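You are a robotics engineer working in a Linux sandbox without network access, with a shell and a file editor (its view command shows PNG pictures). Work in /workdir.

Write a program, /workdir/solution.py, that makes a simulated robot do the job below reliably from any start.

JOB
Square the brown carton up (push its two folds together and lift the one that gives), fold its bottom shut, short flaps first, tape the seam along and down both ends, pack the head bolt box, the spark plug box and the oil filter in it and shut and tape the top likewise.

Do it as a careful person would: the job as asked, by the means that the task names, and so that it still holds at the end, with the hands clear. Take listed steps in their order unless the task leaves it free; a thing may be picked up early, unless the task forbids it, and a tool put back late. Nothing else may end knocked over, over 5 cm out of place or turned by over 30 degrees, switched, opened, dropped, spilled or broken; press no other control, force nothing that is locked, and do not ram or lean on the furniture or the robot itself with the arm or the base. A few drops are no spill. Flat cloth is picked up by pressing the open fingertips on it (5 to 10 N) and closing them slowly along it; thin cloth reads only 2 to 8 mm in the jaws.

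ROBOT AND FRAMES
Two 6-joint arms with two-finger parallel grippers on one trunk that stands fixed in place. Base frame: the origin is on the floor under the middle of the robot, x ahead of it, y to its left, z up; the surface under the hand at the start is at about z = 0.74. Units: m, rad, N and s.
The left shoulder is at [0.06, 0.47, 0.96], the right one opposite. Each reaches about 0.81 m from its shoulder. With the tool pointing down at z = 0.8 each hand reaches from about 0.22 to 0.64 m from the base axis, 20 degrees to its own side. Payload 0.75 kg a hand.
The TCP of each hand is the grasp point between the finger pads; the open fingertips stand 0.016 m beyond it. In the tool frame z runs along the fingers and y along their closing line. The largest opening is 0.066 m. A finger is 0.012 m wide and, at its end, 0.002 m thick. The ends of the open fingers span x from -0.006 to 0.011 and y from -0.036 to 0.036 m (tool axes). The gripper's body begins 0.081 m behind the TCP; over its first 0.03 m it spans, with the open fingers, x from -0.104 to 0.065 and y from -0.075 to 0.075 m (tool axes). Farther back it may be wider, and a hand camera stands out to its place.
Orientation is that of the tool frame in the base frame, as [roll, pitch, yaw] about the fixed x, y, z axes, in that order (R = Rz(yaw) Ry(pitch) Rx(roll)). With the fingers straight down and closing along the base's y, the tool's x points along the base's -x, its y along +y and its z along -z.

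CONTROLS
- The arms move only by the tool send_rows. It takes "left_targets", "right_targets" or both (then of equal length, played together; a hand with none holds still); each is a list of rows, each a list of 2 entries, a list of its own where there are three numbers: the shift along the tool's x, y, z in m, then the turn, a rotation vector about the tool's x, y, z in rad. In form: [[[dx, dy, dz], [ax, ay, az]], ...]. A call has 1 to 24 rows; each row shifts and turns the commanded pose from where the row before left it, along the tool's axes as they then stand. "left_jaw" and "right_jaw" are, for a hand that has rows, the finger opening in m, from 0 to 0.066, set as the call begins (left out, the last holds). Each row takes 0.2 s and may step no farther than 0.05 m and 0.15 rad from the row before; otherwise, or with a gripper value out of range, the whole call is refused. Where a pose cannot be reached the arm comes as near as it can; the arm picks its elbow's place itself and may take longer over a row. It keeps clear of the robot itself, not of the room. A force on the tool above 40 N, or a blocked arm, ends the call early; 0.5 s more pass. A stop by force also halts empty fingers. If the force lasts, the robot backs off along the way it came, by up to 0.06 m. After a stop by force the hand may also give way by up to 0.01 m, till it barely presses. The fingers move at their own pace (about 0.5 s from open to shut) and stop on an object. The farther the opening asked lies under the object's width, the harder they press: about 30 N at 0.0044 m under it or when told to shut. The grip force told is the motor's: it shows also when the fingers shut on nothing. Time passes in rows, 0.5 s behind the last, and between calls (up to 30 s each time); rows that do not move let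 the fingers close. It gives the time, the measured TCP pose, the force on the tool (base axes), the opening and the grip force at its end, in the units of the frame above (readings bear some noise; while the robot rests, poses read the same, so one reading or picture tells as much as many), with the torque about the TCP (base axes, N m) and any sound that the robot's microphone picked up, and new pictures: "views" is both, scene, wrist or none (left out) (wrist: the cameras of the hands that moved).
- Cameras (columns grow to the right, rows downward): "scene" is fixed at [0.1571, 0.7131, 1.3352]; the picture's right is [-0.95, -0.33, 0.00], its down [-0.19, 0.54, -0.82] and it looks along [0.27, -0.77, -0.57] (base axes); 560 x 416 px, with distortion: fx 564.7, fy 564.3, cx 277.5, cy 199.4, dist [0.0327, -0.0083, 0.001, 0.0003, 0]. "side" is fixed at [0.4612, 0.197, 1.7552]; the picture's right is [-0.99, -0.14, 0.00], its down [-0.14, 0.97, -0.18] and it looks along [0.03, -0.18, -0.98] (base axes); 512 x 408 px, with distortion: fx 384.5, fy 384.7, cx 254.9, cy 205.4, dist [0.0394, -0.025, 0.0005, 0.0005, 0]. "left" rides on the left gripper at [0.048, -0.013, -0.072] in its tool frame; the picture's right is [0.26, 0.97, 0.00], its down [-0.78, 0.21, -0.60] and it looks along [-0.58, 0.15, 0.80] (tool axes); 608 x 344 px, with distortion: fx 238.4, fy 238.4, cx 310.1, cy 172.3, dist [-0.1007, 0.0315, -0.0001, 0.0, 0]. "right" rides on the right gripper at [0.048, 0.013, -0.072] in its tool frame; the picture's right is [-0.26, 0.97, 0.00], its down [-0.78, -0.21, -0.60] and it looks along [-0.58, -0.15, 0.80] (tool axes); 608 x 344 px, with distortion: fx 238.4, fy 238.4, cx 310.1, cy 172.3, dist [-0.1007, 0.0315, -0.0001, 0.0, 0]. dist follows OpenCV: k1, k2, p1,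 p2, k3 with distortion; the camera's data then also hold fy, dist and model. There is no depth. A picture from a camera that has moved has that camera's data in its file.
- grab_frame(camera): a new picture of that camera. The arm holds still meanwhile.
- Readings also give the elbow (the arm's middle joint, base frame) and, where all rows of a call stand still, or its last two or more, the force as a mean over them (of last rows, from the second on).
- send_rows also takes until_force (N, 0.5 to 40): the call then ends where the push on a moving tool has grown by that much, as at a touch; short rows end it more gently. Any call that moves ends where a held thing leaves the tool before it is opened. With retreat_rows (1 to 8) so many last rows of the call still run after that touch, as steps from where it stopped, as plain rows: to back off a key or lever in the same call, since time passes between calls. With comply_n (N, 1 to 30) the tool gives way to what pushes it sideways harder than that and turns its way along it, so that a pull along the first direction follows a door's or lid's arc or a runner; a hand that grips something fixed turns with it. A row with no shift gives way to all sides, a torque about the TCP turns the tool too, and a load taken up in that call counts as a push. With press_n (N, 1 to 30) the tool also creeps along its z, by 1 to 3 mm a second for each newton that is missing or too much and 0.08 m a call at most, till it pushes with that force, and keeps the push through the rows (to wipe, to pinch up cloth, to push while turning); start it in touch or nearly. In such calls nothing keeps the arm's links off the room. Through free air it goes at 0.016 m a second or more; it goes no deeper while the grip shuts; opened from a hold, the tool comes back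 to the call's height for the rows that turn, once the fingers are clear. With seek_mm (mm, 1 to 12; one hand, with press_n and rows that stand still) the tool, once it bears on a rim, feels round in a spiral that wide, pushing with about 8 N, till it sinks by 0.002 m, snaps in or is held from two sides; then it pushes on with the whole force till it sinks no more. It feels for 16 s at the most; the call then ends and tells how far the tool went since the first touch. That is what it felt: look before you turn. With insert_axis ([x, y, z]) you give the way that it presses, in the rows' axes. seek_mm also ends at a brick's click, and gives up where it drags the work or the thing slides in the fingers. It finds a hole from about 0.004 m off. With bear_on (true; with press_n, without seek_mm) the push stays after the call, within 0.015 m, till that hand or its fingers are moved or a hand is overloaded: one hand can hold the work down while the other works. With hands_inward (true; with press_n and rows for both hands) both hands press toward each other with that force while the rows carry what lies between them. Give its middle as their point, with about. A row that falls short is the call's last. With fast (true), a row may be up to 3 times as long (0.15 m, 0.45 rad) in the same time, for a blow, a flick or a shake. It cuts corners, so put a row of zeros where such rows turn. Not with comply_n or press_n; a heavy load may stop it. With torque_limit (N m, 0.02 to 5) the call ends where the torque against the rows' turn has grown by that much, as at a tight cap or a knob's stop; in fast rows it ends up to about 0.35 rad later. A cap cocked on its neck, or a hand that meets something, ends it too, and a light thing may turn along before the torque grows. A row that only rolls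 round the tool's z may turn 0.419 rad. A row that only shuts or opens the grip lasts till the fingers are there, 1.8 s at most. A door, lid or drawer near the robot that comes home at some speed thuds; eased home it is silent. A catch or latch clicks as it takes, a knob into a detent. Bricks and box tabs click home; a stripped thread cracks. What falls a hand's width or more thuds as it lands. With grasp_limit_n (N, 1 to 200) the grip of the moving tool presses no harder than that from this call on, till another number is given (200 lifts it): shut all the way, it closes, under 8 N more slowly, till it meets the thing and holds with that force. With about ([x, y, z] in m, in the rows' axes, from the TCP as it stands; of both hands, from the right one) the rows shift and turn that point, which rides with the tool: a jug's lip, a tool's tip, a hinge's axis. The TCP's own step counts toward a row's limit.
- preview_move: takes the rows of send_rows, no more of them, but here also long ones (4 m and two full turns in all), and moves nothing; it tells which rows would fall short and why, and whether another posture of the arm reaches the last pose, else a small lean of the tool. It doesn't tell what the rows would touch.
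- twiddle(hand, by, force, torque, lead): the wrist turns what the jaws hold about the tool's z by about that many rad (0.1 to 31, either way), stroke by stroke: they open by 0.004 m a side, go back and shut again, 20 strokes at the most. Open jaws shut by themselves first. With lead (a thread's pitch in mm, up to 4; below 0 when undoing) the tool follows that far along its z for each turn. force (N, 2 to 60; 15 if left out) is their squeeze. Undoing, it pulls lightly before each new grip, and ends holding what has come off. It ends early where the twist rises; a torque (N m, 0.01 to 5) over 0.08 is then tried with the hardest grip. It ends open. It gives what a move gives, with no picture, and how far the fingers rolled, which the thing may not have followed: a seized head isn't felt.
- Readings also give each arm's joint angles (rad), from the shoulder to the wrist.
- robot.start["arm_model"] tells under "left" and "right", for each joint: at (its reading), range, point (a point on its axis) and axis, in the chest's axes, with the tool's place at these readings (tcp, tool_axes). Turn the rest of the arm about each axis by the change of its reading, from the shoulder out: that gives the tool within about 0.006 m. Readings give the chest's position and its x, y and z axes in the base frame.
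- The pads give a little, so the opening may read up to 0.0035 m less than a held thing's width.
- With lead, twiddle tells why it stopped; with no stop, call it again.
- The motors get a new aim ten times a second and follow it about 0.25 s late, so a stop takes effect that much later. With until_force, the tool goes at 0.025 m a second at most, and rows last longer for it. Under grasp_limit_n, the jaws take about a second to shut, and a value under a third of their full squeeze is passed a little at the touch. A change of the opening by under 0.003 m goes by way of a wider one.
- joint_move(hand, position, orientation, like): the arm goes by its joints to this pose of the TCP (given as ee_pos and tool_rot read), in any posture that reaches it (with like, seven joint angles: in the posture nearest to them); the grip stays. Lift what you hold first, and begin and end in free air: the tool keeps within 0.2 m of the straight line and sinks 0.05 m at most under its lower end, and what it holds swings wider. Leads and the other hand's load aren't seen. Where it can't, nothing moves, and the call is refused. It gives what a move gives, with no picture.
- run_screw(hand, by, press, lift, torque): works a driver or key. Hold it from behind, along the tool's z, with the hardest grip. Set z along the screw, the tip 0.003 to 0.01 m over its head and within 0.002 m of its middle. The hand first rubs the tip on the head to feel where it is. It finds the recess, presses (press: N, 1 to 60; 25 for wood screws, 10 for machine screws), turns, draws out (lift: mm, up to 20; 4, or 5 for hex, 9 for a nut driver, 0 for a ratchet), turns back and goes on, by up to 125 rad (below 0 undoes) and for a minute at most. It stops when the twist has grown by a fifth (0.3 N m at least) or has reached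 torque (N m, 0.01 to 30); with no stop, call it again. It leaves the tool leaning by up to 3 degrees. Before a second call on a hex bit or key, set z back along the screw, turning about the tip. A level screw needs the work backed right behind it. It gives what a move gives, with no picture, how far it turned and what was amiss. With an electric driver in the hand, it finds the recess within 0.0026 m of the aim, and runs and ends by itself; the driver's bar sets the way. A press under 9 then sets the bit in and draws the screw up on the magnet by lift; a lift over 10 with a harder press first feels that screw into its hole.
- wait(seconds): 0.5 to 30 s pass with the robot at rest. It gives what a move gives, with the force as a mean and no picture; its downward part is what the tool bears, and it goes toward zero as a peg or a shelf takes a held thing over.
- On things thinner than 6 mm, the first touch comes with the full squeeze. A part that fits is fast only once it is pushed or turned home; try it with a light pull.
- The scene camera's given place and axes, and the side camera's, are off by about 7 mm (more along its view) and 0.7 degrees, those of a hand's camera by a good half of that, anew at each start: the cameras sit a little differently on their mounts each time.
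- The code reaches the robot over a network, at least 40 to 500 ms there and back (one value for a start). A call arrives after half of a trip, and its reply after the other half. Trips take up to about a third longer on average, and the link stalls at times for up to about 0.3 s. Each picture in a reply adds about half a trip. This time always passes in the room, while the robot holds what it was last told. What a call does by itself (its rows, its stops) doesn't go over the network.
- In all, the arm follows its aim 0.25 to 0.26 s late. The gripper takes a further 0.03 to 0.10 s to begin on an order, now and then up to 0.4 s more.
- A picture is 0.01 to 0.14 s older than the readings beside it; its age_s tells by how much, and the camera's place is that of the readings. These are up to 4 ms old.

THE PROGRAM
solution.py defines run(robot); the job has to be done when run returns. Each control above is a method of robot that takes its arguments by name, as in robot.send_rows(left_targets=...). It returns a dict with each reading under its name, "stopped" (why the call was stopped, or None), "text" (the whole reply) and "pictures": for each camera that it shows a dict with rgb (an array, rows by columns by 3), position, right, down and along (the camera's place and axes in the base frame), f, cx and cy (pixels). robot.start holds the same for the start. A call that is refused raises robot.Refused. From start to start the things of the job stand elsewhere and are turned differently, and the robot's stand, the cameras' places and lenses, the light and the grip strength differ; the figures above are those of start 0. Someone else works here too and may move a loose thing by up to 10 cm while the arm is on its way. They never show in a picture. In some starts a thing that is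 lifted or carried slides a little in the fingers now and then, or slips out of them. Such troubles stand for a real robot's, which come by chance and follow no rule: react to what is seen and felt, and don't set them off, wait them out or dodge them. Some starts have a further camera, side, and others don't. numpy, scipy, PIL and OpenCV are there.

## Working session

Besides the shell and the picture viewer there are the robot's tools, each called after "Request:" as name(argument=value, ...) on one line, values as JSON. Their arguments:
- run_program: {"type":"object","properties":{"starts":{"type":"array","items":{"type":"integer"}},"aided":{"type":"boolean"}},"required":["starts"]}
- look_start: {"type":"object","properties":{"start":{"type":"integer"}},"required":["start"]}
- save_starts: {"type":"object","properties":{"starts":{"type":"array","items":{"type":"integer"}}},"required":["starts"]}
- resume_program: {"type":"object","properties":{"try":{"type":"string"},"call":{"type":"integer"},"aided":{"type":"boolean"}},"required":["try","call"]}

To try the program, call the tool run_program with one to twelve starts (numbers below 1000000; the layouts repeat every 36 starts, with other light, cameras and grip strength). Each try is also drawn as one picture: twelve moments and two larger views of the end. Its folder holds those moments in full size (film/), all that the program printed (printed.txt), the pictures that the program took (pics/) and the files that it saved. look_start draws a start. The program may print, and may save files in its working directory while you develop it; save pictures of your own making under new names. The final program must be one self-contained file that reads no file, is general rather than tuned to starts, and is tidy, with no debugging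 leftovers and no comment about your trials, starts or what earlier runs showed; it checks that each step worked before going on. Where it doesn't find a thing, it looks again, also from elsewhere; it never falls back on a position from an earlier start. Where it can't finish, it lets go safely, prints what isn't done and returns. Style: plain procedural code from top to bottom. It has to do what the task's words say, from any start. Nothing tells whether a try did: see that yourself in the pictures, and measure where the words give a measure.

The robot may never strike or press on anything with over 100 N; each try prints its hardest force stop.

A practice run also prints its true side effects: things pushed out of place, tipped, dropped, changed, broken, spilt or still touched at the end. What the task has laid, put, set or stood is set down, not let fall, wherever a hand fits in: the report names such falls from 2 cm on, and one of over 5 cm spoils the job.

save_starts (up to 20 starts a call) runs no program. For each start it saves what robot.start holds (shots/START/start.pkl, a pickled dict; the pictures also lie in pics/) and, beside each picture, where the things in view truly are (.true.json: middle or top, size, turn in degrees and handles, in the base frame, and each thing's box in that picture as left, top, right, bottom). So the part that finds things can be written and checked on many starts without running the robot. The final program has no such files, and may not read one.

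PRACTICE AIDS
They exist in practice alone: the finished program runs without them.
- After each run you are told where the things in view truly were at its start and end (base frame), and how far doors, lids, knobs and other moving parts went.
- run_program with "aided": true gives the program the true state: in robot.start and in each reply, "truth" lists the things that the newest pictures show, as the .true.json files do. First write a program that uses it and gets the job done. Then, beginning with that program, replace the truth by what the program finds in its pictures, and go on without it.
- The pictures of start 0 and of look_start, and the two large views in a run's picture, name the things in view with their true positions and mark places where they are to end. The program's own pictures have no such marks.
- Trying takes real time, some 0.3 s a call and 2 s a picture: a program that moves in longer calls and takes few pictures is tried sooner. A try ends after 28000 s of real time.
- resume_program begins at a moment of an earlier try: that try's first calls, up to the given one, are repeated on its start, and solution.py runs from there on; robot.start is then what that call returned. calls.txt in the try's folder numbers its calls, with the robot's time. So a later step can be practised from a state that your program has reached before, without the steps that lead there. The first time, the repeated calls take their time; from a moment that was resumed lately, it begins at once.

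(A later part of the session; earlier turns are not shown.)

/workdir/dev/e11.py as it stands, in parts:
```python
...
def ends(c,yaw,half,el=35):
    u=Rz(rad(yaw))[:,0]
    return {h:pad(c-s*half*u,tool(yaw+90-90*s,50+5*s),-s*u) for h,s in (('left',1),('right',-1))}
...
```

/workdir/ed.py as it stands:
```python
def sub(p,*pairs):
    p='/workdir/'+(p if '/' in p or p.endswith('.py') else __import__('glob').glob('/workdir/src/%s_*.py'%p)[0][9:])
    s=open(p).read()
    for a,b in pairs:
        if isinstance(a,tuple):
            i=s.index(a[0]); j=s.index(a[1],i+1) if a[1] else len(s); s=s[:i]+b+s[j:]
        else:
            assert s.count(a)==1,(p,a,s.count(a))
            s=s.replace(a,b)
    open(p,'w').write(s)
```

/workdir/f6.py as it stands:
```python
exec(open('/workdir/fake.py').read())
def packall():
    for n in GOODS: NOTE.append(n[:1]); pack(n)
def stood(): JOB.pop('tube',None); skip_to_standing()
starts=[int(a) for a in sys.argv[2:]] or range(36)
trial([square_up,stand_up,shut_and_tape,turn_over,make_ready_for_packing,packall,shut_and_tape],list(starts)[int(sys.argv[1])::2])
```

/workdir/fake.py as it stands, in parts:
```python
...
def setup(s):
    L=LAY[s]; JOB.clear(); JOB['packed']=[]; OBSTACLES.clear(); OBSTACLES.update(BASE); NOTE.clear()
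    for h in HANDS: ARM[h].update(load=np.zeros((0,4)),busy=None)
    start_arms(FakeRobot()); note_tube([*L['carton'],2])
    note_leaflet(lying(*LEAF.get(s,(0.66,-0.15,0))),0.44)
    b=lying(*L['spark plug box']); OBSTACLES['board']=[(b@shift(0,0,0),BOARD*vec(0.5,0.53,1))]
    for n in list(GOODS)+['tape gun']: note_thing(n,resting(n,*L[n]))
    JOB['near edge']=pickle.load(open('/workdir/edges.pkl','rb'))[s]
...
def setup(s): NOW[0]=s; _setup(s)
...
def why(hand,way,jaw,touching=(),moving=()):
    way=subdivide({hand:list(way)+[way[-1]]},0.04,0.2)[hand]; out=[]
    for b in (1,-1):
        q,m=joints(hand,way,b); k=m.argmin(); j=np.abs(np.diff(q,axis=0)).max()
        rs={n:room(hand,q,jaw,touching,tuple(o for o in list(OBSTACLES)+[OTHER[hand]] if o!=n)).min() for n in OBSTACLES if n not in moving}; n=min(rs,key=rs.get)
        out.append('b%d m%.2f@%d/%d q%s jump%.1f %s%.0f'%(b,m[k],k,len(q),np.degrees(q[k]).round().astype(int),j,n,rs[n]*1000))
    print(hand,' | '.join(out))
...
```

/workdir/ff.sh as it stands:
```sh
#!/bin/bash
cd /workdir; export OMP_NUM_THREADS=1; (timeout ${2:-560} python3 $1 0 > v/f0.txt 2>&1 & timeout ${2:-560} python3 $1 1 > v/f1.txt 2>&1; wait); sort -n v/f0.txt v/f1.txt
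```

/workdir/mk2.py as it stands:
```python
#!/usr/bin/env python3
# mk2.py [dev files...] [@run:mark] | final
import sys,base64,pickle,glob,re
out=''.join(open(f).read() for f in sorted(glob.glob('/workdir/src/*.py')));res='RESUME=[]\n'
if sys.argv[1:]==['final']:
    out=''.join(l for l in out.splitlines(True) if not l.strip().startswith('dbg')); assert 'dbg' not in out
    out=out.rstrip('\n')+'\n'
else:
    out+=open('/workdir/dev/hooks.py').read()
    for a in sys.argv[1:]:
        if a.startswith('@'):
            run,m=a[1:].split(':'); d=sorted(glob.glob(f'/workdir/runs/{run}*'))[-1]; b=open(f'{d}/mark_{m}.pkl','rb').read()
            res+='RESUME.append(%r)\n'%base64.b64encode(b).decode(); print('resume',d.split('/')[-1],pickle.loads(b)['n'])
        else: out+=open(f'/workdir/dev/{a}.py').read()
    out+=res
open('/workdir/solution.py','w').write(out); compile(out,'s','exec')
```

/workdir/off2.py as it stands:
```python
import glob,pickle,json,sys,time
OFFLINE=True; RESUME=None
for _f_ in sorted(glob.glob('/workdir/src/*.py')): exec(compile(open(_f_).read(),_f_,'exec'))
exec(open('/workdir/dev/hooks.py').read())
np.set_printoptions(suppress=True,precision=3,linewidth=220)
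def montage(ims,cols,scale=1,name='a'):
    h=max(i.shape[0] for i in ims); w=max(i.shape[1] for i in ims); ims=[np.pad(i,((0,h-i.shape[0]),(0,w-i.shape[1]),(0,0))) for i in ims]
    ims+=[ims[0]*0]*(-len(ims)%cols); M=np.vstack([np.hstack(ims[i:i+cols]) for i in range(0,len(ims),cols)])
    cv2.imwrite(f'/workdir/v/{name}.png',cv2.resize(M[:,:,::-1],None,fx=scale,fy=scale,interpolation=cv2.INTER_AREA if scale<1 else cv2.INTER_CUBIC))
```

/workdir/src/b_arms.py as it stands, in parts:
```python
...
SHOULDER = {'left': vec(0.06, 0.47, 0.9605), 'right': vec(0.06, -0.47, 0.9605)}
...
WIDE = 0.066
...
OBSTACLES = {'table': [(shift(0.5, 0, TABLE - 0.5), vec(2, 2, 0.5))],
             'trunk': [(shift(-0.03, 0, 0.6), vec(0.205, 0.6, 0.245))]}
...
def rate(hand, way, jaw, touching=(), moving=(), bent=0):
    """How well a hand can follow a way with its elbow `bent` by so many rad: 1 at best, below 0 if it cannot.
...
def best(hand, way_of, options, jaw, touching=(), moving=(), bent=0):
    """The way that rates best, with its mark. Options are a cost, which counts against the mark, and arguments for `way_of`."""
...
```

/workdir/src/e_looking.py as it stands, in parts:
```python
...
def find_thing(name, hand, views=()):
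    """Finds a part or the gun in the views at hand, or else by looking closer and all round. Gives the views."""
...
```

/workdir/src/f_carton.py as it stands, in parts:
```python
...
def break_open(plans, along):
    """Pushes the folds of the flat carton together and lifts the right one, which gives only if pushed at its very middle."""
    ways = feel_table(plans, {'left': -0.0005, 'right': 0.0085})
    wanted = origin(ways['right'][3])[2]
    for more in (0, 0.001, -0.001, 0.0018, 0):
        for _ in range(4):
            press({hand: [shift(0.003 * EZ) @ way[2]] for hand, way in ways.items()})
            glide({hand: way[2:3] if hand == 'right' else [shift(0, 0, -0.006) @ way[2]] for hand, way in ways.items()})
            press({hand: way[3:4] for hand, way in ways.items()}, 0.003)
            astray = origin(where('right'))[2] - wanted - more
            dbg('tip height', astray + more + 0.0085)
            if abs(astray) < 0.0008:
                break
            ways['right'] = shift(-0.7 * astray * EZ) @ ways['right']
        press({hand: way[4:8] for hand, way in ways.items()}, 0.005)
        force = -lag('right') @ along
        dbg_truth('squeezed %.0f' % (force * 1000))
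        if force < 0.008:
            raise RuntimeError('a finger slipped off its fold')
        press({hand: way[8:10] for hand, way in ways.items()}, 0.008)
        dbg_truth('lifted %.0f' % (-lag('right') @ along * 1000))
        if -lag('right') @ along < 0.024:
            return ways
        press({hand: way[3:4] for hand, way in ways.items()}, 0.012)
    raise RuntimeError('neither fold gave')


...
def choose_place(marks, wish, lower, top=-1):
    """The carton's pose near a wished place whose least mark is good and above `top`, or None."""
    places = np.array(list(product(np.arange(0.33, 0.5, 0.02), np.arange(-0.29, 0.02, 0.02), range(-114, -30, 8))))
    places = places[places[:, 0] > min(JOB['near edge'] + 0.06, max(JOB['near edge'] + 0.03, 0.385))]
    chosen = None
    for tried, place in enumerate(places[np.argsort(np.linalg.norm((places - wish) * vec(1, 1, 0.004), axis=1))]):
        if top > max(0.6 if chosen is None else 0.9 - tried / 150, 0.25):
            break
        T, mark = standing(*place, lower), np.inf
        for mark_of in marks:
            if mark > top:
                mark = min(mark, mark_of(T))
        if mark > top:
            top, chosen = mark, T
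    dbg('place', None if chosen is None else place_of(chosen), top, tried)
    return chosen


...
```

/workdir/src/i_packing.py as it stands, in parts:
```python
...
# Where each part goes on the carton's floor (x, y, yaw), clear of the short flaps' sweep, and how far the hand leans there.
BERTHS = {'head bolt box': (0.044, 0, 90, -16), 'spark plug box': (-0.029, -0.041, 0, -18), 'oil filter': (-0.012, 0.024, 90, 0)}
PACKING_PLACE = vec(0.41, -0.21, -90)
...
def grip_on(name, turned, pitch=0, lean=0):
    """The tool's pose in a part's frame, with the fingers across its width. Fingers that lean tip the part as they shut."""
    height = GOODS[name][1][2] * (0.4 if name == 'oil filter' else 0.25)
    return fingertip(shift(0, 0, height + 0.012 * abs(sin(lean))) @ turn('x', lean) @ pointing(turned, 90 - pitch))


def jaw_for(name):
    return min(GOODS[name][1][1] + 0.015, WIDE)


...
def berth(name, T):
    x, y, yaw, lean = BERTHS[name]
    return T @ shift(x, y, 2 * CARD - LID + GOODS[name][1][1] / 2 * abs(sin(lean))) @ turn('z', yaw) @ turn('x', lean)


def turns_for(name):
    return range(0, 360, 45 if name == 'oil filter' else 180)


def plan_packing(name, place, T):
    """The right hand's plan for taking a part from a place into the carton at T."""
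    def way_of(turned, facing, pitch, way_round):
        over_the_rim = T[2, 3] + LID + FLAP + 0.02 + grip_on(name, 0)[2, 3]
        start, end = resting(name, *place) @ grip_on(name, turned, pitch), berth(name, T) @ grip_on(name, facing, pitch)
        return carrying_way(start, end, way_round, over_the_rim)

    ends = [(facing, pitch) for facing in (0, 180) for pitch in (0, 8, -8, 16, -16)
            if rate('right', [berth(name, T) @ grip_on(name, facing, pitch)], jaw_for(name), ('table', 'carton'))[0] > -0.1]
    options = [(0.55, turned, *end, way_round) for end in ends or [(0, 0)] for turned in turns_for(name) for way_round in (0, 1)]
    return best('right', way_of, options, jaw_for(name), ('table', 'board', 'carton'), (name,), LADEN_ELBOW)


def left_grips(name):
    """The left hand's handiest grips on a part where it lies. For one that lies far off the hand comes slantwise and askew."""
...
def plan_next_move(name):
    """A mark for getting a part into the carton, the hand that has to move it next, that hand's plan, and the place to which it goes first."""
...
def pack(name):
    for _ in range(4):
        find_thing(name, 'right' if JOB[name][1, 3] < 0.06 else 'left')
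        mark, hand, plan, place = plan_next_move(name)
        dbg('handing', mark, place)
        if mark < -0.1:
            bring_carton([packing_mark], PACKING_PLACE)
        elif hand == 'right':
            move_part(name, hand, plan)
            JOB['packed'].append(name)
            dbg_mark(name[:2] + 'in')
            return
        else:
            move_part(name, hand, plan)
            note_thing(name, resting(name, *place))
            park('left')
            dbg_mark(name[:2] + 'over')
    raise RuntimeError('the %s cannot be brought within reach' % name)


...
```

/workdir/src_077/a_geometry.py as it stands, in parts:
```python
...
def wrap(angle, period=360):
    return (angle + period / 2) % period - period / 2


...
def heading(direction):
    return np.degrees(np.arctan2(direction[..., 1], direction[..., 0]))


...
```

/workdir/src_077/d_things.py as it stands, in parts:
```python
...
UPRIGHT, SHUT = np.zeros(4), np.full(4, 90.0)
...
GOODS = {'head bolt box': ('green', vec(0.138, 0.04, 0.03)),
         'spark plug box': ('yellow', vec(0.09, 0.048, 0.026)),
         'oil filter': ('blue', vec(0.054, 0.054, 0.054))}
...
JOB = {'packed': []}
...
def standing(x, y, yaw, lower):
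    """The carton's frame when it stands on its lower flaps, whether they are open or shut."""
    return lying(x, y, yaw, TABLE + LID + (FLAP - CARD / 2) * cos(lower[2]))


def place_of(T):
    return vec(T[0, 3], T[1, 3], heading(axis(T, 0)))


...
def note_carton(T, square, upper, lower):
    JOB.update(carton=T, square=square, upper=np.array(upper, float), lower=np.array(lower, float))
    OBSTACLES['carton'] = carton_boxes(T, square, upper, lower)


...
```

```bash
cd /workdir && python3 - <<'E'
exec(open('/workdir/ed.py').read())
sub('i',
("'oil filter': (-0.012, 0.024, 90, 0)}","'oil filter': (-0.012, 0.022, 45, 0)}"),
("(0.4 if name == 'oil filter' else 0.25)","(0.52 if name == 'oil filter' else 0.25)"),
(("    ends = [(facing, pitch) for facing","    return best('right', way_of"),
'''    ends = sorted(product(turns_for(name), (0, 10, -10, 20, -20)),
                  key=lambda end: -rate('right', [berth(name, T) @ grip_on(name, *end)], jaw_for(name), ('table', 'carton'))[0])
    options = [(0, turned, *end, way_round) for end in ends[:3] for turned in turns_for(name) for way_round in (0, 1)]
'''))
sub('f',("        if top > max(0.6 if chosen is None else 0.9 - tried / 150, 0.25):","        if top > max(0.6 if chosen is None else 0.9 - tried / 150, 0.25) or tried > (300 if top > 0 else 700):"))
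E
sed -n '/def plan_packing/,/^def left_grips/p' src/i_packing.py; ./mk2.py; cat >> fake.py <<'E'
E
./ff.sh f6.py 570 | cut -c1-420
```

```text
def plan_packing(name, place, T):
    """The right hand's plan for taking a part from a place into the carton at T."""
    def way_of(turned, facing, pitch, way_round):
        over_the_rim = T[2, 3] + LID + FLAP + 0.02 + grip_on(name, 0)[2, 3]
        start, end = resting(name, *place) @ grip_on(name, turned, pitch), berth(name, T) @ grip_on(name, facing, pitch)
        return carrying_way(start, end, way_round, over_the_rim)

    ends = sorted(product(turns_for(name), (0, 10, -10, 20, -20)),
                  key=lambda end: -rate('right', [berth(name, T) @ grip_on(name, *end)], jaw_for(name), ('table', 'carton'))[0])
    options = [(0, turned, *end, way_round) for end in ends[:3] for turned in turns_for(name) for way_round in (0, 1)]
    return best('right', way_of, options, jaw_for(name), ('table', 'board', 'carton'), (name,), LADEN_ELBOW)


def left_grips(name):
 0 | 1.0/0.7 | 0.6/1.0 | @0.35,-0.17,-34 m0.6 n47 0.5/0.6 1.0/1.0 1.0/1.0 1.0 0.7 low0.7,-9,0.00 | @0.37,-0.09,-82 m0.3 n96 0.3/0.5 | 1.0/1.0 @0.39,-0.19,-98 m0.7 n31 0.9/0.8 | h >0.31,0.02,0 0.5 0.2 s >0.31,0.04,30 0.4 0.3 o >0.29,0.04,120 1.0 0.3 | @0.41,-0.17,-42 m0.4 n80 0.2/0.3 1.0/1.0 0.9/1.0 1.0 0.8 low1.0,-15,0.00   sim 1079 cpu 33
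 1 | drag>0.38,-0.06,-94 1.0/0.8 1.0/1.0 | 1.0/1.0 | @0.39,-0.15,-42 m0.6 n47 0.4/0.7 1.0/0.9 1.0/1.0 1.0 1.0 low0.8,-15,0.00 | @0.37,-0.05,-82 m0.5 n55 0.5/0.6 | 1.0/1.0 @0.37,-0.21,-90 m0.7 n30 1.0/0.6 | h >0.33,0.02,0 0.6 0.2 s >0.33,0.02,0 0.4 0.3 o >0.33,0.02,90 1.0 0.3 | @0.39,-0.17,-42 m0.4 n74 0.3/0.5 1.0/1.0 1.0/1.0 1.0 0.7 low0.8,-15,0.00   sim 1124 cpu 29
 2 | drag>0.40,-0.08,-94 1.0/1.0 0.8/0.9 | 0.9/0.9 | @0.39,-0.15,-42 m0.6 n47 0.4/0.7 1.0/0.9 1.0/1.0 0.5 1.0 low0.3,12,0.00 | @0.37,-0.07,-74 m0.5 n62 0.5/0.6 | 1.0/1.0 @0.37,-0.21,-90 m0.7 n30 0.9/0.9 | h >0.33,0.02,0 0.6 0.2 s >0.33,0.02,0 0.4 0.3 o >0.33,0.02,90 1.0 0.3 | @0.39,-0.17,-42 m0.4 n74 0.3/0.5 1.0/1.0 1.0/1.0 1.0 0.7 low0.4,15,0.00   sim 1133 cpu 33
 3 | 0.8/1.0 | 0.8/1.0 | @0.39,-0.15,-42 m0.6 n47 0.4/0.7 1.0/0.9 1.0/1.0 0.4 1.0 low0.5,-15,0.04 | @0.37,-0.05,-82 m0.5 n55 0.5/0.6 | 1.0/1.0 @0.39,-0.23,-90 m0.7 n30 0.9/1.0 | h >0.33,-0.00,0 0.2 0.2 s >0.31,-0.00,0 0.3 0.3 o >0.31,-0.00,0 1.0 0.3 | @0.41,-0.13,-42 m0.4 n80 0.2/0.3 1.0/0.7 1.0/1.0 1.0 0.5 low0.5,-15,0.04   sim 1104 cpu 35
 4 | drag>0.39,-0.08,-86 1.0/0.6 1.0/1.0 | 1.0/1.0 | @0.39,-0.15,-42 m0.6 n47 0.4/0.7 1.0/0.9 1.0/1.0 0.7 1.0 low0.7,-15,0.00 | @0.37,-0.05,-74 m0.6 n53 0.6/0.6 | 1.0/1.0 @0.39,-0.23,-90 m0.7 n30 0.9/1.0 | h >0.36,-0.00,0 -0.0 0.2 s >0.34,-0.00,0 >0.34,-0.00,0 >0.34,-0.00,0 >0.34,-0.00,0 FAIL the spark plug box cannot be brought within reach   sim 713 cpu 38
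 5 | drag>0.39,-0.08,-86 0.6/1.0 1.0/1.0 | 1.0/1.0 | @0.39,-0.15,-42 m0.6 n47 0.4/0.7 1.0/0.9 1.0/1.0 0.6 1.0 low0.7,-15,0.04 | @0.37,-0.05,-74 m0.6 n53 0.6/0.6 | 1.0/1.0 @0.39,-0.23,-90 m0.7 n30 0.9/1.0 | h >0.36,-0.00,0 0.6 0.2 s >0.34,-0.00,0 0.3 0.3 o >0.34,-0.00,90 0.9 0.3 | @0.41,-0.13,-42 m0.4 n80 0.2/0.3 1.0/0.7 1.0/1.0 1.0 0.5 low0.7,-15,0.04   sim 1155 cpu 31
 6 | drag>0.39,-0.10,-102 0.6/0.5 0.9/0.8 | 0.7/1.0 | @0.39,-0.15,-42 m0.6 n47 0.4/0.7 1.0/0.9 1.0/1.0 1.0 1.0 low1.0,-12,0.00 | @0.35,-0.09,-90 m0.5 n68 0.5/0.6 | 1.0/0.9 @0.39,-0.21,-98 m0.7 n30 0.8/0.7 | h >0.26,0.02,90 0.4 0.2 s >0.32,0.00,0 0.4 0.3 o >0.32,0.02,90 1.0 0.3 | @0.41,-0.17,-42 m0.4 n80 0.2/0.3 1.0/1.0 0.9/1.0 1.0 0.8 low1.0,-12,0.00   sim 1101 cpu 48
 7 | drag>0.38,-0.08,-86 1.0/1.0 1.0/0.8 | 1.0/1.0 | @0.39,-0.15,-42 m0.6 n47 0.4/0.7 1.0/0.9 1.0/1.0 0.9 1.0 low0.8,-15,0.00 | @0.37,-0.05,-82 m0.5 n55 0.5/0.6 | 1.0/1.0 @0.39,-0.23,-90 m0.7 n30 0.9/0.7 | h >0.33,-0.00,0 0.6 0.2 s >0.33,-0.00,0 0.4 0.3 o >0.33,-0.00,0 1.0 0.3 | @0.41,-0.17,-42 m0.4 n80 0.2/0.3 1.0/1.0 0.9/1.0 1.0 0.8 low0.8,-15,0.00   sim 1109 cpu 31
 8 | 0.8/1.0 | 0.7/1.0 | @0.39,-0.15,-42 m0.6 n47 0.4/0.7 1.0/0.9 1.0/1.0 0.7 1.0 low0.8,15,0.08 | @0.35,-0.13,-82 m0.4 n83 0.4/0.6 | 1.0/0.9 @0.39,-0.23,-90 m0.7 n30 0.9/1.0 | h >0.33,-0.00,0 0.5 0.2 s >0.33,-0.00,0 0.4 0.3 o >0.33,-0.00,90 1.0 0.3 | @0.41,-0.13,-42 m0.4 n80 0.2/0.3 1.0/0.7 1.0/1.0 1.0 0.5 low0.8,15,0.04   sim 1125 cpu 45
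 9 | drag>0.44,-0.08,-86 0.9/0.8 1.0/1.0 | 0.9/1.0 | @0.39,-0.15,-42 m0.6 n47 0.4/0.7 1.0/0.9 1.0/1.0 0.6 1.0 low0.7,12,0.17 | @0.39,-0.03,-82 m0.5 n55 0.5/0.6 | 1.0/1.0 @0.39,-0.23,-98 m0.7 n31 0.6/1.0 | h >0.41,-0.03,150 0.2 0.2 s >0.39,-0.02,0 0.3 0.3 o >0.39,-0.02,0 0.5 0.3 | @0.41,-0.13,-42 m0.4 n80 0.2/0.3 1.0/0.7 1.0/1.0 1.0 0.5 low0.9,15,0.17   sim 1130 cpu 28
10 | drag>0.40,-0.12,-86 1.0/1.0 0.6/1.0 | 0.9/1.0 | @0.39,-0.15,-42 m0.6 n47 0.4/0.7 1.0/0.9 1.0/1.0 1.0 1.0 low1.0,0,0.08 | @0.37,-0.07,-74 m0.5 n59 0.5/0.6 | 1.0/1.0 @0.39,-0.23,-90 m0.7 n30 0.9/1.0 | h >0.33,-0.00,0 0.6 0.2 s >0.31,-0.00,0 0.4 0.3 o >0.31,-0.00,0 1.0 0.3 | @0.41,-0.13,-42 m0.4 n80 0.2/0.3 1.0/0.7 1.0/1.0 1.0 0.5 low1.0,0,0.04   sim 1156 cpu 42
11 | drag>0.39,-0.12,-78 0.9/1.0 0.7/1.0 | 0.9/0.7 | @0.39,-0.15,-42 m0.6 n47 0.4/0.7 1.0/0.9 1.0/1.0 1.0 1.0 low0.9,0,0.08 | @0.37,-0.11,-82 m0.4 n80 0.4/0.6 | 1.0/1.0 @0.39,-0.23,-90 m0.7 n30 0.9/1.0 | h >0.36,-0.02,0 0.4 0.2 s >0.34,0.01,120 0.4 0.3 o >0.34,-0.00,90 1.0 0.3 | @0.41,-0.13,-42 m0.4 n80 0.2/0.3 1.0/0.7 1.0/1.0 1.0 0.5 low1.0,0,0.08   sim 1140 cpu 46
12 | drag>0.35,-0.16,-86 0.5/1.0 0.8/1.0 | 1.0/1.0 | @0.39,-0.15,-42 m0.6 n47 0.4/0.7 1.0/0.9 1.0/1.0 1.0 1.0 low1.0,0,0.04 | @0.35,-0.13,-90 m0.3 n91 0.4/0.6 | 1.0/0.8 @0.39,-0.23,-90 m0.7 n30 0.9/1.0 | h >0.30,0.02,120 0.6 0.2 s >0.30,0.02,120 0.4 0.3 o >0.30,-0.00,0 0.8 0.3 | @0.41,-0.17,-42 m0.4 n80 0.2/0.3 1.0/1.0 0.9/1.0 1.0 0.8 low1.0,0,0.00   sim 1113 cpu 43
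13 | drag>0.38,-0.06,-86 1.0/1.0 1.0/1.0 | 1.0/1.0 | @0.39,-0.17,-42 m0.6 n47 0.4/0.7 1.0/1.0 1.0/1.0 0.6 1.0 low0.3,9,0.00 | @0.35,-0.07,-74 m0.5 n58 0.5/0.6 | 1.0/1.0 @0.39,-0.23,-90 m0.7 n30 0.9/0.6 | h >0.33,-0.00,0 0.6 0.2 s >0.33,-0.00,0 0.4 0.3 o >0.33,-0.00,0 1.0 0.3 | @0.41,-0.17,-42 m0.4 n80 0.2/0.3 1.0/1.0 0.9/1.0 1.0 0.8 low0.6,15,0.00   sim 1137 cpu 36
14 | drag>0.38,-0.08,-86 0.8/0.9 1.0/0.9 | 1.0/1.0 | @0.39,-0.15,-42 m0.6 n47 0.4/0.7 1.0/0.9 1.0/1.0 1.0 1.0 low0.8,-15,0.00 | @0.37,-0.05,-82 m0.5 n55 0.5/0.6 | 1.0/1.0 @0.39,-0.23,-90 m0.7 n30 0.9/0.6 | h >0.33,-0.00,0 0.6 0.2 s >0.33,-0.00,0 0.4 0.3 o >0.33,-0.00,0 1.0 0.3 | @0.41,-0.13,-42 m0.4 n80 0.2/0.3 1.0/0.7 1.0/1.0 1.0 0.5 low0.8,-15,0.00   sim 1129 cpu 39
15 | drag>0.37,-0.12,-86 0.5/1.0 0.9/1.0 | 0.9/1.0 | @0.39,-0.15,-42 m0.6 n47 0.4/0.7 1.0/0.9 1.0/1.0 1.0 1.0 low1.0,9,0.12 | @0.35,-0.11,-90 m0.4 n75 0.4/0.6 | 1.0/0.9 @0.39,-0.23,-90 m0.7 n30 0.9/1.0 | h >0.32,-0.00,0 0.6 0.2 s >0.32,-0.00,0 0.4 0.3 o >0.32,-0.00,0 1.0 0.3 | @0.41,-0.13,-42 m0.4 n80 0.2/0.3 1.0/0.7 1.0/1.0 1.0 0.5 low0.8,9,0.04   sim 1149 cpu 38
16 | drag>0.38,-0.08,-86 1.0/1.0 1.0/1.0 | 1.0/1.0 | @0.39,-0.15,-42 m0.6 n47 0.4/0.7 1.0/0.9 1.0/1.0 1.0 1.0 low0.4,0,0.08 | @0.37,-0.05,-74 m0.6 n53 0.6/0.6 | 1.0/1.0 @0.39,-0.23,-90 m0.7 n30 0.9/0.7 | h >0.35,-0.00,0 0.6 0.2 s >0.33,-0.00,0 0.4 0.3 o >0.33,-0.00,90 1.0 0.3 | @0.41,-0.17,-42 m0.4 n80 0.2/0.3 1.0/1.0 0.9/1.0 1.0 0.8 low0.4,0,0.04   sim 1139 cpu 35
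17 | drag>0.39,-0.14,-86 0.9/1.0 0.9/1.0 | 0.9/1.0 | @0.39,-0.15,-42 m0.6 n47 0.4/0.7 1.0/0.9 1.0/1.0 1.0 1.0 low0.4,0,0.00 | @0.35,-0.09,-82 m0.4 n68 0.5/0.6 | 1.0/1.0 @0.37,-0.21,-82 m0.6 n48 1.0/1.0 | h >0.32,0.02,0 0.6 0.2 s >0.32,0.02,0 0.4 0.3 o >0.32,0.02,30 1.0 0.3 | @0.39,-0.17,-42 m0.4 n74 0.3/0.6 1.0/1.0 1.0/1.0 1.0 0.7 low0.7,6,0.00   sim 1134 cpu 41
18 | drag>0.38,-0.08,-86 1.0/1.0 1.0/1.0 | 1.0/1.0 | @0.39,-0.15,-42 m0.6 n47 0.4/0.7 1.0/0.9 1.0/1.0 1.0 1.0 low0.9,-15,0.00 | @0.37,-0.05,-82 m0.5 n55 0.5/0.6 | 1.0/1.0 @0.39,-0.23,-90 m0.7 n30 0.9/1.0 | h >0.33,-0.00,0 0.6 0.2 s >0.31,-0.00,0 0.4 0.3 o >0.31,-0.00,0 1.0 0.3 | @0.41,-0.13,-42 m0.4 n80 0.2/0.3 1.0/0.7 1.0/1.0 1.0 0.5 low0.9,-15,0.00   sim 1119 cpu 43
19 | drag>0.38,-0.06,-94 1.0/1.0 1.0/1.0 | 1.0/1.0 | @0.39,-0.15,-42 m0.6 n47 0.4/0.7 1.0/0.9 1.0/1.0 1.0 1.0 low0.2,0,0.00 | @0.37,-0.05,-82 m0.5 n55 0.5/0.6 | 1.0/1.0 @0.37,-0.21,-90 m0.7 n30 1.0/0.6 | h >0.33,0.02,0 0.4 0.2 s >0.33,0.02,0 0.4 0.3 o >0.33,0.02,90 1.0 0.3 | @0.39,-0.17,-42 m0.4 n74 0.3/0.5 1.0/1.0 1.0/1.0 1.0 0.7 low0.5,0,0.00   sim 1129 cpu 33
20 | drag>0.37,-0.08,-86 1.0/1.0 1.0/1.0 | 1.0/1.0 | @0.39,-0.15,-42 m0.6 n47 0.4/0.7 1.0/0.9 1.0/1.0 1.0 1.0 low0.9,0,0.08 | @0.37,-0.05,-82 m0.5 n55 0.5/0.6 | 1.0/1.0 @0.39,-0.23,-90 m0.7 n30 0.9/1.0 | h >0.32,-0.00,0 0.6 0.2 s >0.32,-0.00,0 0.4 0.3 o >0.32,-0.00,0 1.0 0.3 | @0.41,-0.13,-42 m0.4 n80 0.2/0.3 1.0/0.7 1.0/1.0 1.0 0.5 low1.0,0,0.08   sim 1135 cpu 37
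21 | drag>0.36,-0.18,-94 0.2/0.9 0.5/1.0 | 0.7/1.0 | @0.39,-0.15,-42 m0.6 n47 0.4/0.7 1.0/0.9 1.0/1.0 0.9 1.0 low0.8,3,0.04 | @0.35,-0.15,-82 m0.3 n130 0.3/0.6 | 1.0/0.6 @0.39,-0.23,-90 m0.7 n30 0.8/1.0 | h >0.31,0.02,90 0.6 0.2 s >0.29,0.01,90 0.4 0.3 o >0.31,0.01,0 0.3 0.3 | @0.41,-0.17,-42 m0.4 n80 0.2/0.3 1.0/1.0 0.9/1.0 1.0 0.8 low0.7,3,0.00   sim 1138 cpu 66
22 | drag>0.38,-0.06,-86 1.0/1.0 1.0/1.0 | 1.0/1.0 | @0.39,-0.17,-42 m0.6 n47 0.4/0.7 1.0/1.0 1.0/1.0 1.0 1.0 low1.0,-9,0.04 | @0.35,-0.07,-74 m0.5 n58 0.5/0.6 | 1.0/1.0 @0.37,-0.21,-90 m0.7 n30 1.0/1.0 | h >0.33,0.02,0 0.6 0.2 s >0.33,0.02,0 0.4 0.3 o >0.33,0.02,0 1.0 0.3 | @0.39,-0.17,-42 m0.4 n74 0.3/0.5 1.0/1.0 1.0/1.0 1.0 0.7 low1.0,-9,0.04   sim 1144 cpu 41
23 | drag>0.36,-0.18,-86 0.6/1.0 0.8/1.0 | 0.7/1.0 | @0.39,-0.19,-42 m0.6 n51 0.4/0.6 1.0/1.0 0.9/1.0 0.7 0.6 low0.6,15,0.00 | @0.35,-0.17,-90 m0.2 n301 0.2/0.6 | 1.0/0.4 | h >0.29,0.04,90 0.6 0.2 s >0.29,0.04,60 0.4 0.3 o >0.29,0.04,90 1.0 0.3 | @0.35,-0.21,-50 m0.3 n110 0.3/1.0 @0.39,-0.17,-42 m0.4 n74 0.3/0.6 1.0/1.0 1.0/1.0 1.0 0.7 low0.6,15,0.00   sim 1111 cpu 72
24 | drag>0.39,-0.06,-94 1.0/1.0 1.0/1.0 | 0.9/1.0 | @0.39,-0.15,-42 m0.6 n47 0.4/0.7 1.0/0.9 1.0/1.0 0.7 1.0 low0.6,-15,0.00 | @0.39,-0.05,-74 m0.5 n58 0.5/0.6 | 1.0/1.0 @0.37,-0.21,-90 m0.7 n30 1.0/0.9 | h >0.32,0.00,0 0.6 0.2 s >0.32,0.02,0 0.4 0.3 o >0.32,0.02,0 1.0 0.3 | @0.39,-0.17,-42 m0.4 n74 0.3/0.5 1.0/1.0 1.0/1.0 1.0 0.7 low0.6,-15,0.00   sim 1141 cpu 46
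25 | drag>0.40,-0.12,-86 0.7/1.0 1.0/1.0 | 0.9/1.0 | @0.39,-0.15,-42 m0.6 n47 0.4/0.7 1.0/0.9 1.0/1.0 1.0 1.0 low1.0,0,0.00 | @0.37,-0.05,-82 m0.5 n55 0.5/0.6 | 1.0/1.0 @0.39,-0.23,-90 m0.7 n30 0.9/1.0 | h >0.33,-0.00,0 0.4 0.2 s >0.31,-0.00,0 0.4 0.3 o >0.31,-0.00,0 1.0 0.3 | @0.41,-0.13,-42 m0.4 n80 0.2/0.3 1.0/0.7 1.0/1.0 1.0 0.5 low1.0,0,0.00   sim 1137 cpu 38
26 | drag>0.39,-0.08,-86 1.0/1.0 1.0/0.7 | 1.0/1.0 | @0.39,-0.15,-42 m0.6 n47 0.4/0.7 1.0/0.9 1.0/1.0 1.0 1.0 low0.5,9,0.00 | @0.39,-0.09,-82 m0.3 n97 0.4/0.3 | 1.0/1.0 @0.37,-0.21,-90 m0.7 n30 1.0/0.7 | h >0.32,0.00,0 0.6 0.2 s >0.32,0.02,0 0.4 0.3 o >0.32,0.02,90 1.0 0.3 | @0.37,-0.19,-50 m0.3 n88 0.3/0.5 1.0/1.0 0.9/1.0 0.9 0.7 low0.6,12,0.00   sim 1130 cpu 48
27 | drag>0.38,-0.08,-94 1.0/1.0 1.0/1.0 | 0.8/1.0 | @0.39,-0.15,-42 m0.6 n47 0.4/0.7 1.0/0.9 1.0/1.0 0.7 1.0 low0.7,12,0.04 | @0.37,-0.05,-82 m0.5 n55 0.5/0.6 | 1.0/1.0 @0.39,-0.23,-90 m0.7 n30 0.9/0.8 | h >0.33,-0.00,0 0.4 0.2 s >0.31,-0.00,0 0.4 0.3 o >0.31,-0.00,0 1.0 0.3 | @0.41,-0.17,-42 m0.4 n80 0.2/0.3 1.0/1.0 0.9/1.0 1.0 0.8 low0.6,12,0.00   sim 1113 cpu 33
```

```bash
cd /workdir && cat > f8.py <<'E'
exec(open('/workdir/fake.py').read())
for s in (4,28,9,21):
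    setup(s); JOB.pop('tube')
    note_carton(standing(0.39,-0.23,-90,SHUT),90,[0,0,-65,0],SHUT)
    for n in GOODS:
        p=place_of(JOB[n]); g=left_grips(n)
        m,h,plan,place=plan_next_move(n)
        d=p[:2]-SHOULDER['left'][:2]
        print(s,n,p.round(2),'r %.3f rel %d'%(np.linalg.norm(d),wrap(p[2]-heading(d),180)),'mark %.2f'%m,h,plan['choice'],place)
        if m<0.1: 
            why(h,plan['way'],WIDE,('table','board'),(n,)); print(g)
        del OBSTACLES[n]
E
python3 f8.py
```

```text
4 head bolt box [   0.6     0.08 -136.  ] r 0.671 rel 79 mark -0.04 left [180, -25, 20, 14, 0, 1] [ 0.36  -0.005  0.   ]
left b1 m0.10@4/24 q[ 41  65  42 -21  51  72] jump0.2 spark plug box-1 | b-1 m0.10@4/24 q[  41   65   42  159  -51 -108] jump0.2 spark plug box-1
[(0.6591666666666667, 180, -25, 20, 14), (0.6591666666666667, 0, -25, -20, 14), (0.5791666666666667, 180, -25, 38, 7), (0.5791666666666667, 0, -25, -38, 7), (0.5691666666666667, 180, -13, 38, 14), (0.5691666666666667, 0, -13, -38, 14), (0.7191666666666667, 180, -25, 38, 14), (0.7191666666666667, 0, -25, -38, 14)]
4 spark plug box [   0.55    0.14 -136.  ] r 0.593 rel 78 mark -0.16 left [180, 0, 20, 0, 0, 1] [ 0.34  -0.005  0.   ]
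left b1 m0.12@4/24 q[ 42  63  43 -21  73  92] jump0.1 oil filter-4 | b-1 m0.12@4/24 q[ 42  63  43 159 -73 -88] jump0.1 oil filter-4
[(0.06666666666666667, 180, 0, 20, 0), (0.06666666666666667, 0, 0, -20, 0), (0.12666666666666668, 0, 0, -38, 0), (0.12666666666666668, 180, 0, 38, 0), (0.3916666666666667, 0, 10, -38, 7), (0.3916666666666667, 180, 10, 38, 7), (0.19166666666666665, 0, -10, -20, 0), (0.19166666666666665, 180, -10, 20, 0)]
4 oil filter [   0.5     0.19 -136.  ] r 0.516 rel 76 mark 0.26 left [315, 0, 0, 0, 0, 0] [ 0.34  -0.005 90.   ]
28 head bolt box [  0.56   0.02 167.  ] r 0.673 rel 28 mark 0.20 left [180, 0, 38, 0, 0, 0] [ 0.357 -0.005  0.   ]
28 spark plug box [  0.58   0.1  167.  ] r 0.638 rel 22 mark 0.28 left [180, 10, 38, -14, 0, 0] [ 0.337 -0.005  0.   ]
28 oil filter [  0.6    0.18 167.  ] r 0.613 rel 15 mark 0.26 left [315, 0, -20, 0, 0, 1] [ 0.337 -0.005 90.   ]
9 head bolt box [   0.64    0.11 -167.  ] r 0.682 rel 44 mark 0.16 left [180, -13, 38, 0, 180, 1] [ 0.387 -0.02  90.   ]
9 spark plug box [   0.62    0.19 -167.  ] r 0.629 rel 39 mark 0.28 left [180, 10, 38, -7, 0, 1] [ 0.387 -0.02   0.   ]
9 oil filter [   0.6     0.27 -167.  ] r 0.582 rel 33 mark 0.26 left [180, 0, 20, 0, 0, 1] [ 0.387 -0.02   0.   ]
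21 head bolt box [ 0.41  0.06 78.  ] r 0.543 rel -52 mark 0.20 left [0, 0, 0, -7, 0, 0] [ 0.308  0.025 90.   ]
21 spark plug box [ 0.49  0.04 78.  ] r 0.607 rel -57 mark 0.28 left [180, 0, 0, -14, 180, 0] [ 0.288  0.01  90.   ]
21 oil filter [ 0.57  0.03 78.  ] r 0.675 rel -60 mark 0.26 left [225, 0, 38, 0, 0, 0] [0.308 0.01  0.   ]
```

```bash
cd /workdir && python3 - <<'E'
exec(open('/workdir/ed.py').read())
sub('i',("""    for _ in range(4):
        find_thing(name, 'right'""","""    for tried in range(4):
        find_thing(name, 'right'"""),("        if mark < -0.1:\n","        if mark < -0.1 and not tried:\n"))
E
cat dev/hooks.py; cat sl.sh; ./mk2.py @077_start3:s4
```

```text
import pickle, base64, time, traceback, sys
DEV = {'log': None, 'n': 0, 'truth': {}, 't0': time.time(), 'step': 0}
def _f(v):
    if isinstance(v, np.ndarray):
        if v.shape == (4, 4): return 'T(%s|%s)' % (np.round(origin(v), 3), np.round(Rotation.from_matrix(v[:3, :3]).as_euler('xyz', degrees=True)).astype(int))
        return np.array2string(v, precision=3, suppress_small=True, max_line_width=300)
    if isinstance(v, (float, np.floating)): return '%.4g' % v
    if isinstance(v, (tuple, list)): return '(' + ' '.join(_f(x) for x in v) + ')'
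    if isinstance(v, dict): return '{' + ' '.join('%s:%s' % (k, _f(x)) for k, x in v.items()) + '}'
    return str(v)
def dbg(*a):
    if DEV['log'] is None: DEV['log'] = open('log.txt', 'w') if 'OFFLINE' not in globals() else sys.stdout
    print(*[_f(x) for x in a], file=DEV['log'], flush=True)
def dbg_reply(paths):
    r = ROBOT['reply']
    extra = [l.split(' (the readings')[0] for l in r['text'].split('\n') if l and not l.startswith(('left_', 'right_', 'clock', 'chest', 'right joints', 'left joints', 'stops so'))]
    s = '  .%d t%.0f' % (DEV['n'], r['clock'])
    for h in paths:
        DEV.setdefault('loads', []).append((h, joints(h, ARM[h]['command'], bend_of(h))[0], motor_joints(h, r), r[h + '_ft_force'], r[h + '_wrist_torque'], DEV['n']))
        m = where(h); a = forward(h, ARM[h]['q'])[0]
        s += ' %s %s e%s r%s F%s g%.1f' % (h[0], np.round(origin(m), 3), np.round((origin(m) - origin(a)) * 1000).astype(int), np.round(np.degrees(rotation_vector(m @ inverse(a)))).astype(int), np.round(r[h + '_ft_force']).astype(int), r[h + '_finger_gap'] * 1000)
    dbg(s, *extra)
class Counter:
    def __init__(s, r): s._r = r
    def __getattr__(s, k):
        v = getattr(s._r, k)
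        if k in ('start', 'Refused'): return v
        def f(*a, **kw):
            DEV['n'] += 1; r = v(*a, **kw)
            DEV['fresh'] = {t['name']: t for t in r.get('truth') or []} or DEV.get('fresh', {})
            DEV['truth'].update(DEV['fresh'])
            return r
        return f
STATE = ('ARM', 'OBSTACLES', 'CAMERA', 'JOB')
def dbg_mark(name):
    st = {k: globals()[k] for k in STATE if k in globals()}
    st.update(step=DEV['step'] + (name[0] == 's' and name[1:].isdigit()), n=DEV['n'], name=name, truth=DEV['truth'], reply={k: v for k, v in ROBOT['reply'].items() if k not in ('pictures', 'truth')})
    pickle.dump(st, open('mark_%s.pkl' % name, 'wb')); dbg('MARK', name, DEV['n'], 'real %.0f s' % (time.time() - DEV['t0']), 'cpu %.0f' % time.process_time())
def dbg_begin(robot):
    DEV['truth'].update({t['name']: t for t in robot.start.get('truth') or []})
    start_arms(Counter(robot))
    if not RESUME: return None
    st = min((pickle.loads(base64.b64decode(r)) for r in RESUME), key=lambda st: np.abs(vec(*st['reply']['left_ee_pos'], *st['reply']['right_ee_pos']) - vec(*robot.start['left_ee_pos'], *robot.start['right_ee_pos'])).sum()); DEV['n'] = st['n']; DEV['truth'].update(st['truth']); ROBOT['reply'] = st['reply']
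    for k in STATE:
        if k in st: globals()[k].clear(); globals()[k].update(st[k])
    JOB.setdefault('packed', []); JOB['carton'][2, 3] > 0.79 and JOB['square'] > 80 and abs(JOB['carton'][2, 2]) > 0.9 and JOB.pop('tube', None) is None; DEV['step'] = st.get('step', 0)
    return st['name']
def dbg_truth(tag='', cam='side'):
    """an extra picture, only for the truth"""
    try: r = ROBOT['robot'].grab_frame(camera=cam)
    except Exception: r = ROBOT['robot'].grab_frame(camera='scene')
    dbg_state(tag)
def dbg_state(tag=''):
    T = DEV.get('fresh', {}); c = T.get('brown carton', {})
    dbg('##', tag, c.get('centre'), c.get('yaw'), c.get('tilt'), ' '.join('%s=%d' % (''.join(w[0] for w in n[13:].replace(' flap', '').replace('bottom', 'B').replace('top', 'T').split()), t['now']) for n, t in sorted(T.items()) if 'now' in t))
def dbg_view(view): del DEV.setdefault('views', [])[:-12]; DEV['views'].append(dict({k: v for k, v in view.items() if k != 'colours'}, n=DEV['n'], truth=DEV.get('fresh')))
def dbg_draw(shape, view, T, edge, k=2):
    im = cv2.resize(view['rgb'], None, fx=k, fy=k, interpolation=cv2.INTER_CUBIC)
    for _, c in shape:
        n = len(c) // 2
        for i, j in [(a + o, (a + 1) % n + o) for o in (0, n) for a in range(n)] + ([(a, a + n) for a in range(n)] if n == 4 else []):
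            P = np.linspace(c[i], c[j], 8)
            if (((P - origin(T)) @ axis(T, 2)) > 0.02).all():
                cv2.polylines(im, [np.clip((distort(view, flatten(T, P)) + 0.5) * k * 16 - 8, -1e5, 1e5).astype(np.int32)], False, (0, 255, 255), 1, cv2.LINE_AA, 4)
    if edge is not None:
        for p, e in zip(edge[3], misses(shape, [view], [T], [edge])[0]): cv2.circle(im, tuple(((p + 0.5) * k).astype(int).tolist()), 2, (0, 0, 255) if abs(e) < 2 else (255, 0, 0), -1)
    return im
def dbg_fit(shape, views, eyes, edges): DEV['fit'] = (shape, views, eyes, edges)
def dbg_ims(k=2):
    shape, views, eyes, edges = DEV['fit']
    return [dbg_draw(shape, *a, k) for a in zip(views, eyes, edges)]
def dbg_gauge():
    return DEV.get('gauge', np.eye(4))
def dbg_save(tag):
    if 'OFFLINE' in globals(): return
    DEV['k'] = DEV.get('k', 0) + 1
    ims = dbg_ims(1); h = max(i.shape[0] for i in ims)
    cv2.imwrite('fit_%03d_%s.jpg' % (DEV['n'], tag.replace(' ', '')), np.hstack([np.pad(i, ((0, h - i.shape[0]), (0, 0), (0, 0))) for i in ims[-3:]])[:, :, ::-1])
def dbg_thing(name, place, doubt, share):
    t = DEV['truth'].get(name if name != 'tape gun' else 'red tape gun')
    dbg('THING', name, place, 'doubt', doubt * vec(1000, 1000, 1), 'share', share, 'true', t and (t['centre'], t['yaw'], t.get('tilt'))); dbg_save(name)
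def dbg_carton(figures, doubt, share, n):
    dbg('CARTON', figures, 'doubt', np.round(doubt * np.r_[1000, 1000, np.ones(len(doubt) - 2)], 1), 'share', share, 'fits', n); dbg_state(); dbg_save('carton')
def dbg_check(d, share):
    dbg('CHECK', d * vec(1000, 1000, 1), 'share', share); dbg_save('check')
def stages(robot, steps):
    at = dbg_begin(robot); names = [n for n, _ in steps]
    try:
        for n, f in steps[names.index(at) + 1 if at else 0:]:
            f(); dbg_mark(n)
    except Exception:
        dbg(traceback.format_exc()); print(traceback.format_exc()[-300:])
    pickle.dump(DEV.get('loads', []), open('loads.pkl', 'wb'))
    pickle.dump(DEV.get('views', [])[-40:], open('views.pkl', 'wb'))
def dbg_leaflet(place, views):
    t = DEV['truth'].get('leaflet')
    dbg('LEAFLET', place, origin(lying(*place) @ shift(0.0965, 0, 0))[:2], 'true', t and (t['centre'], t['yaw'] + 90), match(probes(leaflet_shape(lying(0, 0, 0))), lying(*place, 0)[None], views))
def dbg_gun(tag):
    dbg_truth(tag); g = DEV['fresh'].get('red tape gun')
    if not g: return
    W = where('right'); c, h = vec(*g['centre']), vec(*g['handles'][0]); I = inverse(W)
    s = '   gun in tool c %s h %s' % (np.round(apply(I, c) * 1000), np.round(apply(I, h) * 1000))
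    if 'held' in JOB:
        G = W @ gun_in_hand(JOB['held']); C = inverse(JOB['carton'])
        u = axis(JOB['carton'], 0); d = unit(c - h); y = unit(u - d * (u @ d)); a = np.arctan2(0.017, 0.094); gx = d * np.cos(a) - y * np.sin(a); gy = d * np.sin(a) + y * np.cos(a); ro = c + 0.1415 * gx - 0.05 * gy
        if 'gauge' not in JOB and 'brown carton left wall' in DEV['truth']:
            t = DEV['truth']['brown carton']; b = t['yaw'] + DEV['truth']['brown carton left wall']['now']
            JOB['gauge'] = (origin(JOB['carton']) - vec(*t['centre']) - 0.077 * vec(cos(b), sin(b), 0)) * vec(1, 1, 0)
        ro = ro + JOB.get('gauge', 0)
        f = lambda p: np.round((apply(C, p) * vec(-1, 1, 1) - LID * EZ) * 1000)
        s += ' roller true %s model %s lean %.0f model %.0f' % (f(ro), f(apply(G, ROLLER)), np.degrees(np.arctan2(gx @ u, -gx[2])), np.degrees(np.arctan2(axis(G, 0) @ u, -axis(G, 0)[2])))
    dbg(s, g['yaw'], g['tilt'])
def dbg_part(name, hand, tag):
    r = ROBOT['robot'].grab_frame(camera=hand); g = DEV['fresh'].get(name)
    if not g: dbg('PART', name, tag, 'unseen'); return
    c = vec(*g['centre']) + JOB.get('gauge', 0)
    dbg('PART', name[:5], hand, tag, g['centre'], g['yaw'], g.get('tilt'), 'in tool', np.round(apply(inverse(where(hand)), c) * 1000), 'in carton', np.round(apply(inverse(JOB['carton']), c) * 1000), 'gap', opening(hand) * 1000)

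def dbg_resume(robot):
    if dbg_begin(robot): del STEPS[:DEV['step']]
    if 'LAST' in globals(): del STEPS[LAST + 1 - DEV['step']:]
def dbg_end():
    pickle.dump(DEV.get('views', [])[-40:], open('views.pkl', 'wb')); dbg('END', ROBOT['reply']['clock'])
#!/bin/bash
# sl.sh run from to : short log between patterns (no call lines unless stopped)
d=$(ls -d /workdir/runs/$1 | head -1)
awk -v p="${2:-.}" -v q="${3:-ZZZZ}" '$0~p{f=1} $0~q{if(f)exit} f' $d/log.txt | grep -v -E '^  \.[0-9]+ t.*g[0-9.]+( heard.*)?$|^  File|^    |^TROUBLE|^calibrated|^$|^## \[|gun in tool|^shutting|^tip height' | sed 's/ (the readings are.*//; s/  */ /g; s/ doubt \[[^]]*\]//; s/ [bl]w=[0-9]*//g; s/ rw=[0-9]*//; s/RuntimeError: /!! /' | if [ -n "$NB" ]; then sed 's/ [bflr]B=[-0-9]*//g'; else cat; fi | cut -c1-${W:-170}
resume 077_start3 342
```

Request:
resume_program(try="077_start3", call=342, aided=true)

```text
start 3: the program ran to its end; ended at 827 s after 92 calls; force stops 4, the hardest at 40 N; side effects: none; picture: runs/079_start3/film.png
truly, at the start (base frame, m): brown carton middle [0.384, -0.124, 0.742], turned -86.0 degrees; head bolt box middle [0.62, 0.177, 0.763], turned -93.0 degrees; brown carton inside top [0.34, -0.127, 0.818], turned -86.0 degrees; spark plug box middle [0.54, 0.18, 0.761], turned -93.0 degrees; oil filter middle [0.461, 0.184, 0.775], turned -93.0 degrees; brown carton back wall middle [0.395, -0.274, 0.751], turned to 178.0 degrees (shut 90.0, open 0.0); brown carton back top flap middle [0.483, -0.268, 0.751], turned to 0.0 degrees (shut 90.0, open 0.0); brown carton back bottom flap middle [0.306, -0.28, 0.751], turned to 0.0 degrees (shut 90.0, open 0.0); brown carton left wall middle [0.382, -0.089, 0.748], turned to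 2.0 degrees (shut 90.0, open 0.0); brown carton front top flap middle [0.473, -0.118, 0.742], turned to 0.0 degrees (shut 90.0, open 0.0); brown carton front bottom flap middle [0.296, -0.13, 0.742], turned to 0.0 degrees (shut 90.0, open 0.0); brown carton left top flap middle [0.467, -0.083, 0.748], turned to 0.0 degrees (shut 90.0, open 0.0); brown carton left bottom flap middle [0.297, -0.095, 0.748], turned to 0.0 degrees (shut 90.0, open 0.0); red tape gun middle [0.512, -0.472, 0.769], turned -2.0 degrees; order board middle [0.535, 0.18, 0.749], turned -93.0 degrees; leaflet middle [0.759, -0.163, 0.873], turned -97.0 degrees
truly, at the end (base frame, m): brown carton middle [0.491, -0.207, 0.792], turned -92.0 degrees; head bolt box middle [0.625, 0.173, 0.763], turned -93.0 degrees; brown carton inside top [0.414, -0.205, 0.748], turned -92.0 degrees; spark plug box middle [0.54, 0.18, 0.761], turned -93.0 degrees; oil filter middle [0.461, 0.184, 0.775], turned -93.0 degrees; brown carton right top flap middle [0.411, -0.319, 0.877], turned to 0.0 degrees (shut 90.0, open 0.0); brown carton back top flap middle [0.302, -0.207, 0.856], turned to -70.2 degrees (shut 90.0, open 0.0); brown carton right wall middle [0.411, -0.32, 0.792], turned to 87.5 degrees (shut 90.0, open 0.0); brown carton front top flap middle [0.491, -0.207, 0.881], turned to 0.1 degrees (shut 90.0, open 0.0); brown carton back wall middle [0.338, -0.209, 0.792], turned to 92.5 degrees (shut 90.0, open 0.0); brown carton right bottom flap middle [0.411, -0.281, 0.749], turned to 95.5 degrees (shut 90.0, open 0.0); red tape gun middle [0.516, -0.472, 0.769], turned 13.0 degrees; brown carton left top flap middle [0.418, -0.096, 0.877], turned to -0.0 degrees (shut 90.0, open 0.0); brown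 carton back bottom flap middle [0.376, -0.21, 0.742], turned to 90.1 degrees (shut 90.0, open 0.0); brown carton front bottom flap middle [0.453, -0.206, 0.742], turned to 90.2 degrees (shut 90.0, open 0.0); brown carton left wall middle [0.417, -0.096, 0.792], turned to 87.5 degrees (shut 90.0, open 0.0)
truly, parts that move: brown carton back wall turns from 90 (shut) to 0 (open) degrees: 178 at the start, 45 to 178 on the way, 92.5 at the end; brown carton back top flap turns from 90 (shut) to 0 (open) degrees: 0 at the start, -117.6 to 3.6 on the way, -70.2 at the end; brown carton back bottom flap turns from 90 (shut) to 0 (open) degrees: 0 at the start, 0 to 90.6 on the way, 90.1 at the end; brown carton left wall turns from 90 (shut) to 0 (open) degrees: 2 at the start, 2 to 135.1 on the way, 87.5 at the end; brown carton front top flap turns from 90 (shut) to 0 (open) degrees: 0 at the start, -1.2 to 3.1 on the way, 0.1 at the end; brown carton front bottom flap turns from 90 (shut) to 0 (open) degrees: 0 at the start, 0 to 90.5 on the way, 90.2 at the end; brown carton left top flap turns from 90 (shut) to 0 (open) degrees: 0 at the start, 0 to 0 on the way, -0 at the end; brown carton left bottom flap turns from 90 (shut) to 0 (open) degrees: 0 at the start, 0 to 157.1 on the way, 92.5 at the end
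Trouble: a move was cut short: stopped in row 6 (left hand): the arm was blocked; the commanded pose is now the measured one
Trouble: a move was cut short: stopped in row 7 (left hand): the force on the tool passed its limit at 40 N (the readings are from after the stop); the commanded pose is now the measured one
Trouble: a move was cut short: stopped in row 5 (left hand): the force on the tool passed its limit at 40 N (the readings are from after the stop); the commanded pose is now the measured one
Trouble: a move was cut short: stopped in row 5 (left hand): the force on the tool passed its limit at 40 N (the readings are from after the stop); the commanded pose is now the measured one
Trouble: a move was cut short: stopped in row 1 (left hand): the force on the tool passed its limit at 40 N (the readings are from after the stop); the commanded pose is now the measured one
Not done: pack the head bolt box, pack the spark plug box, pack the oil filter, shut and tape its top
```

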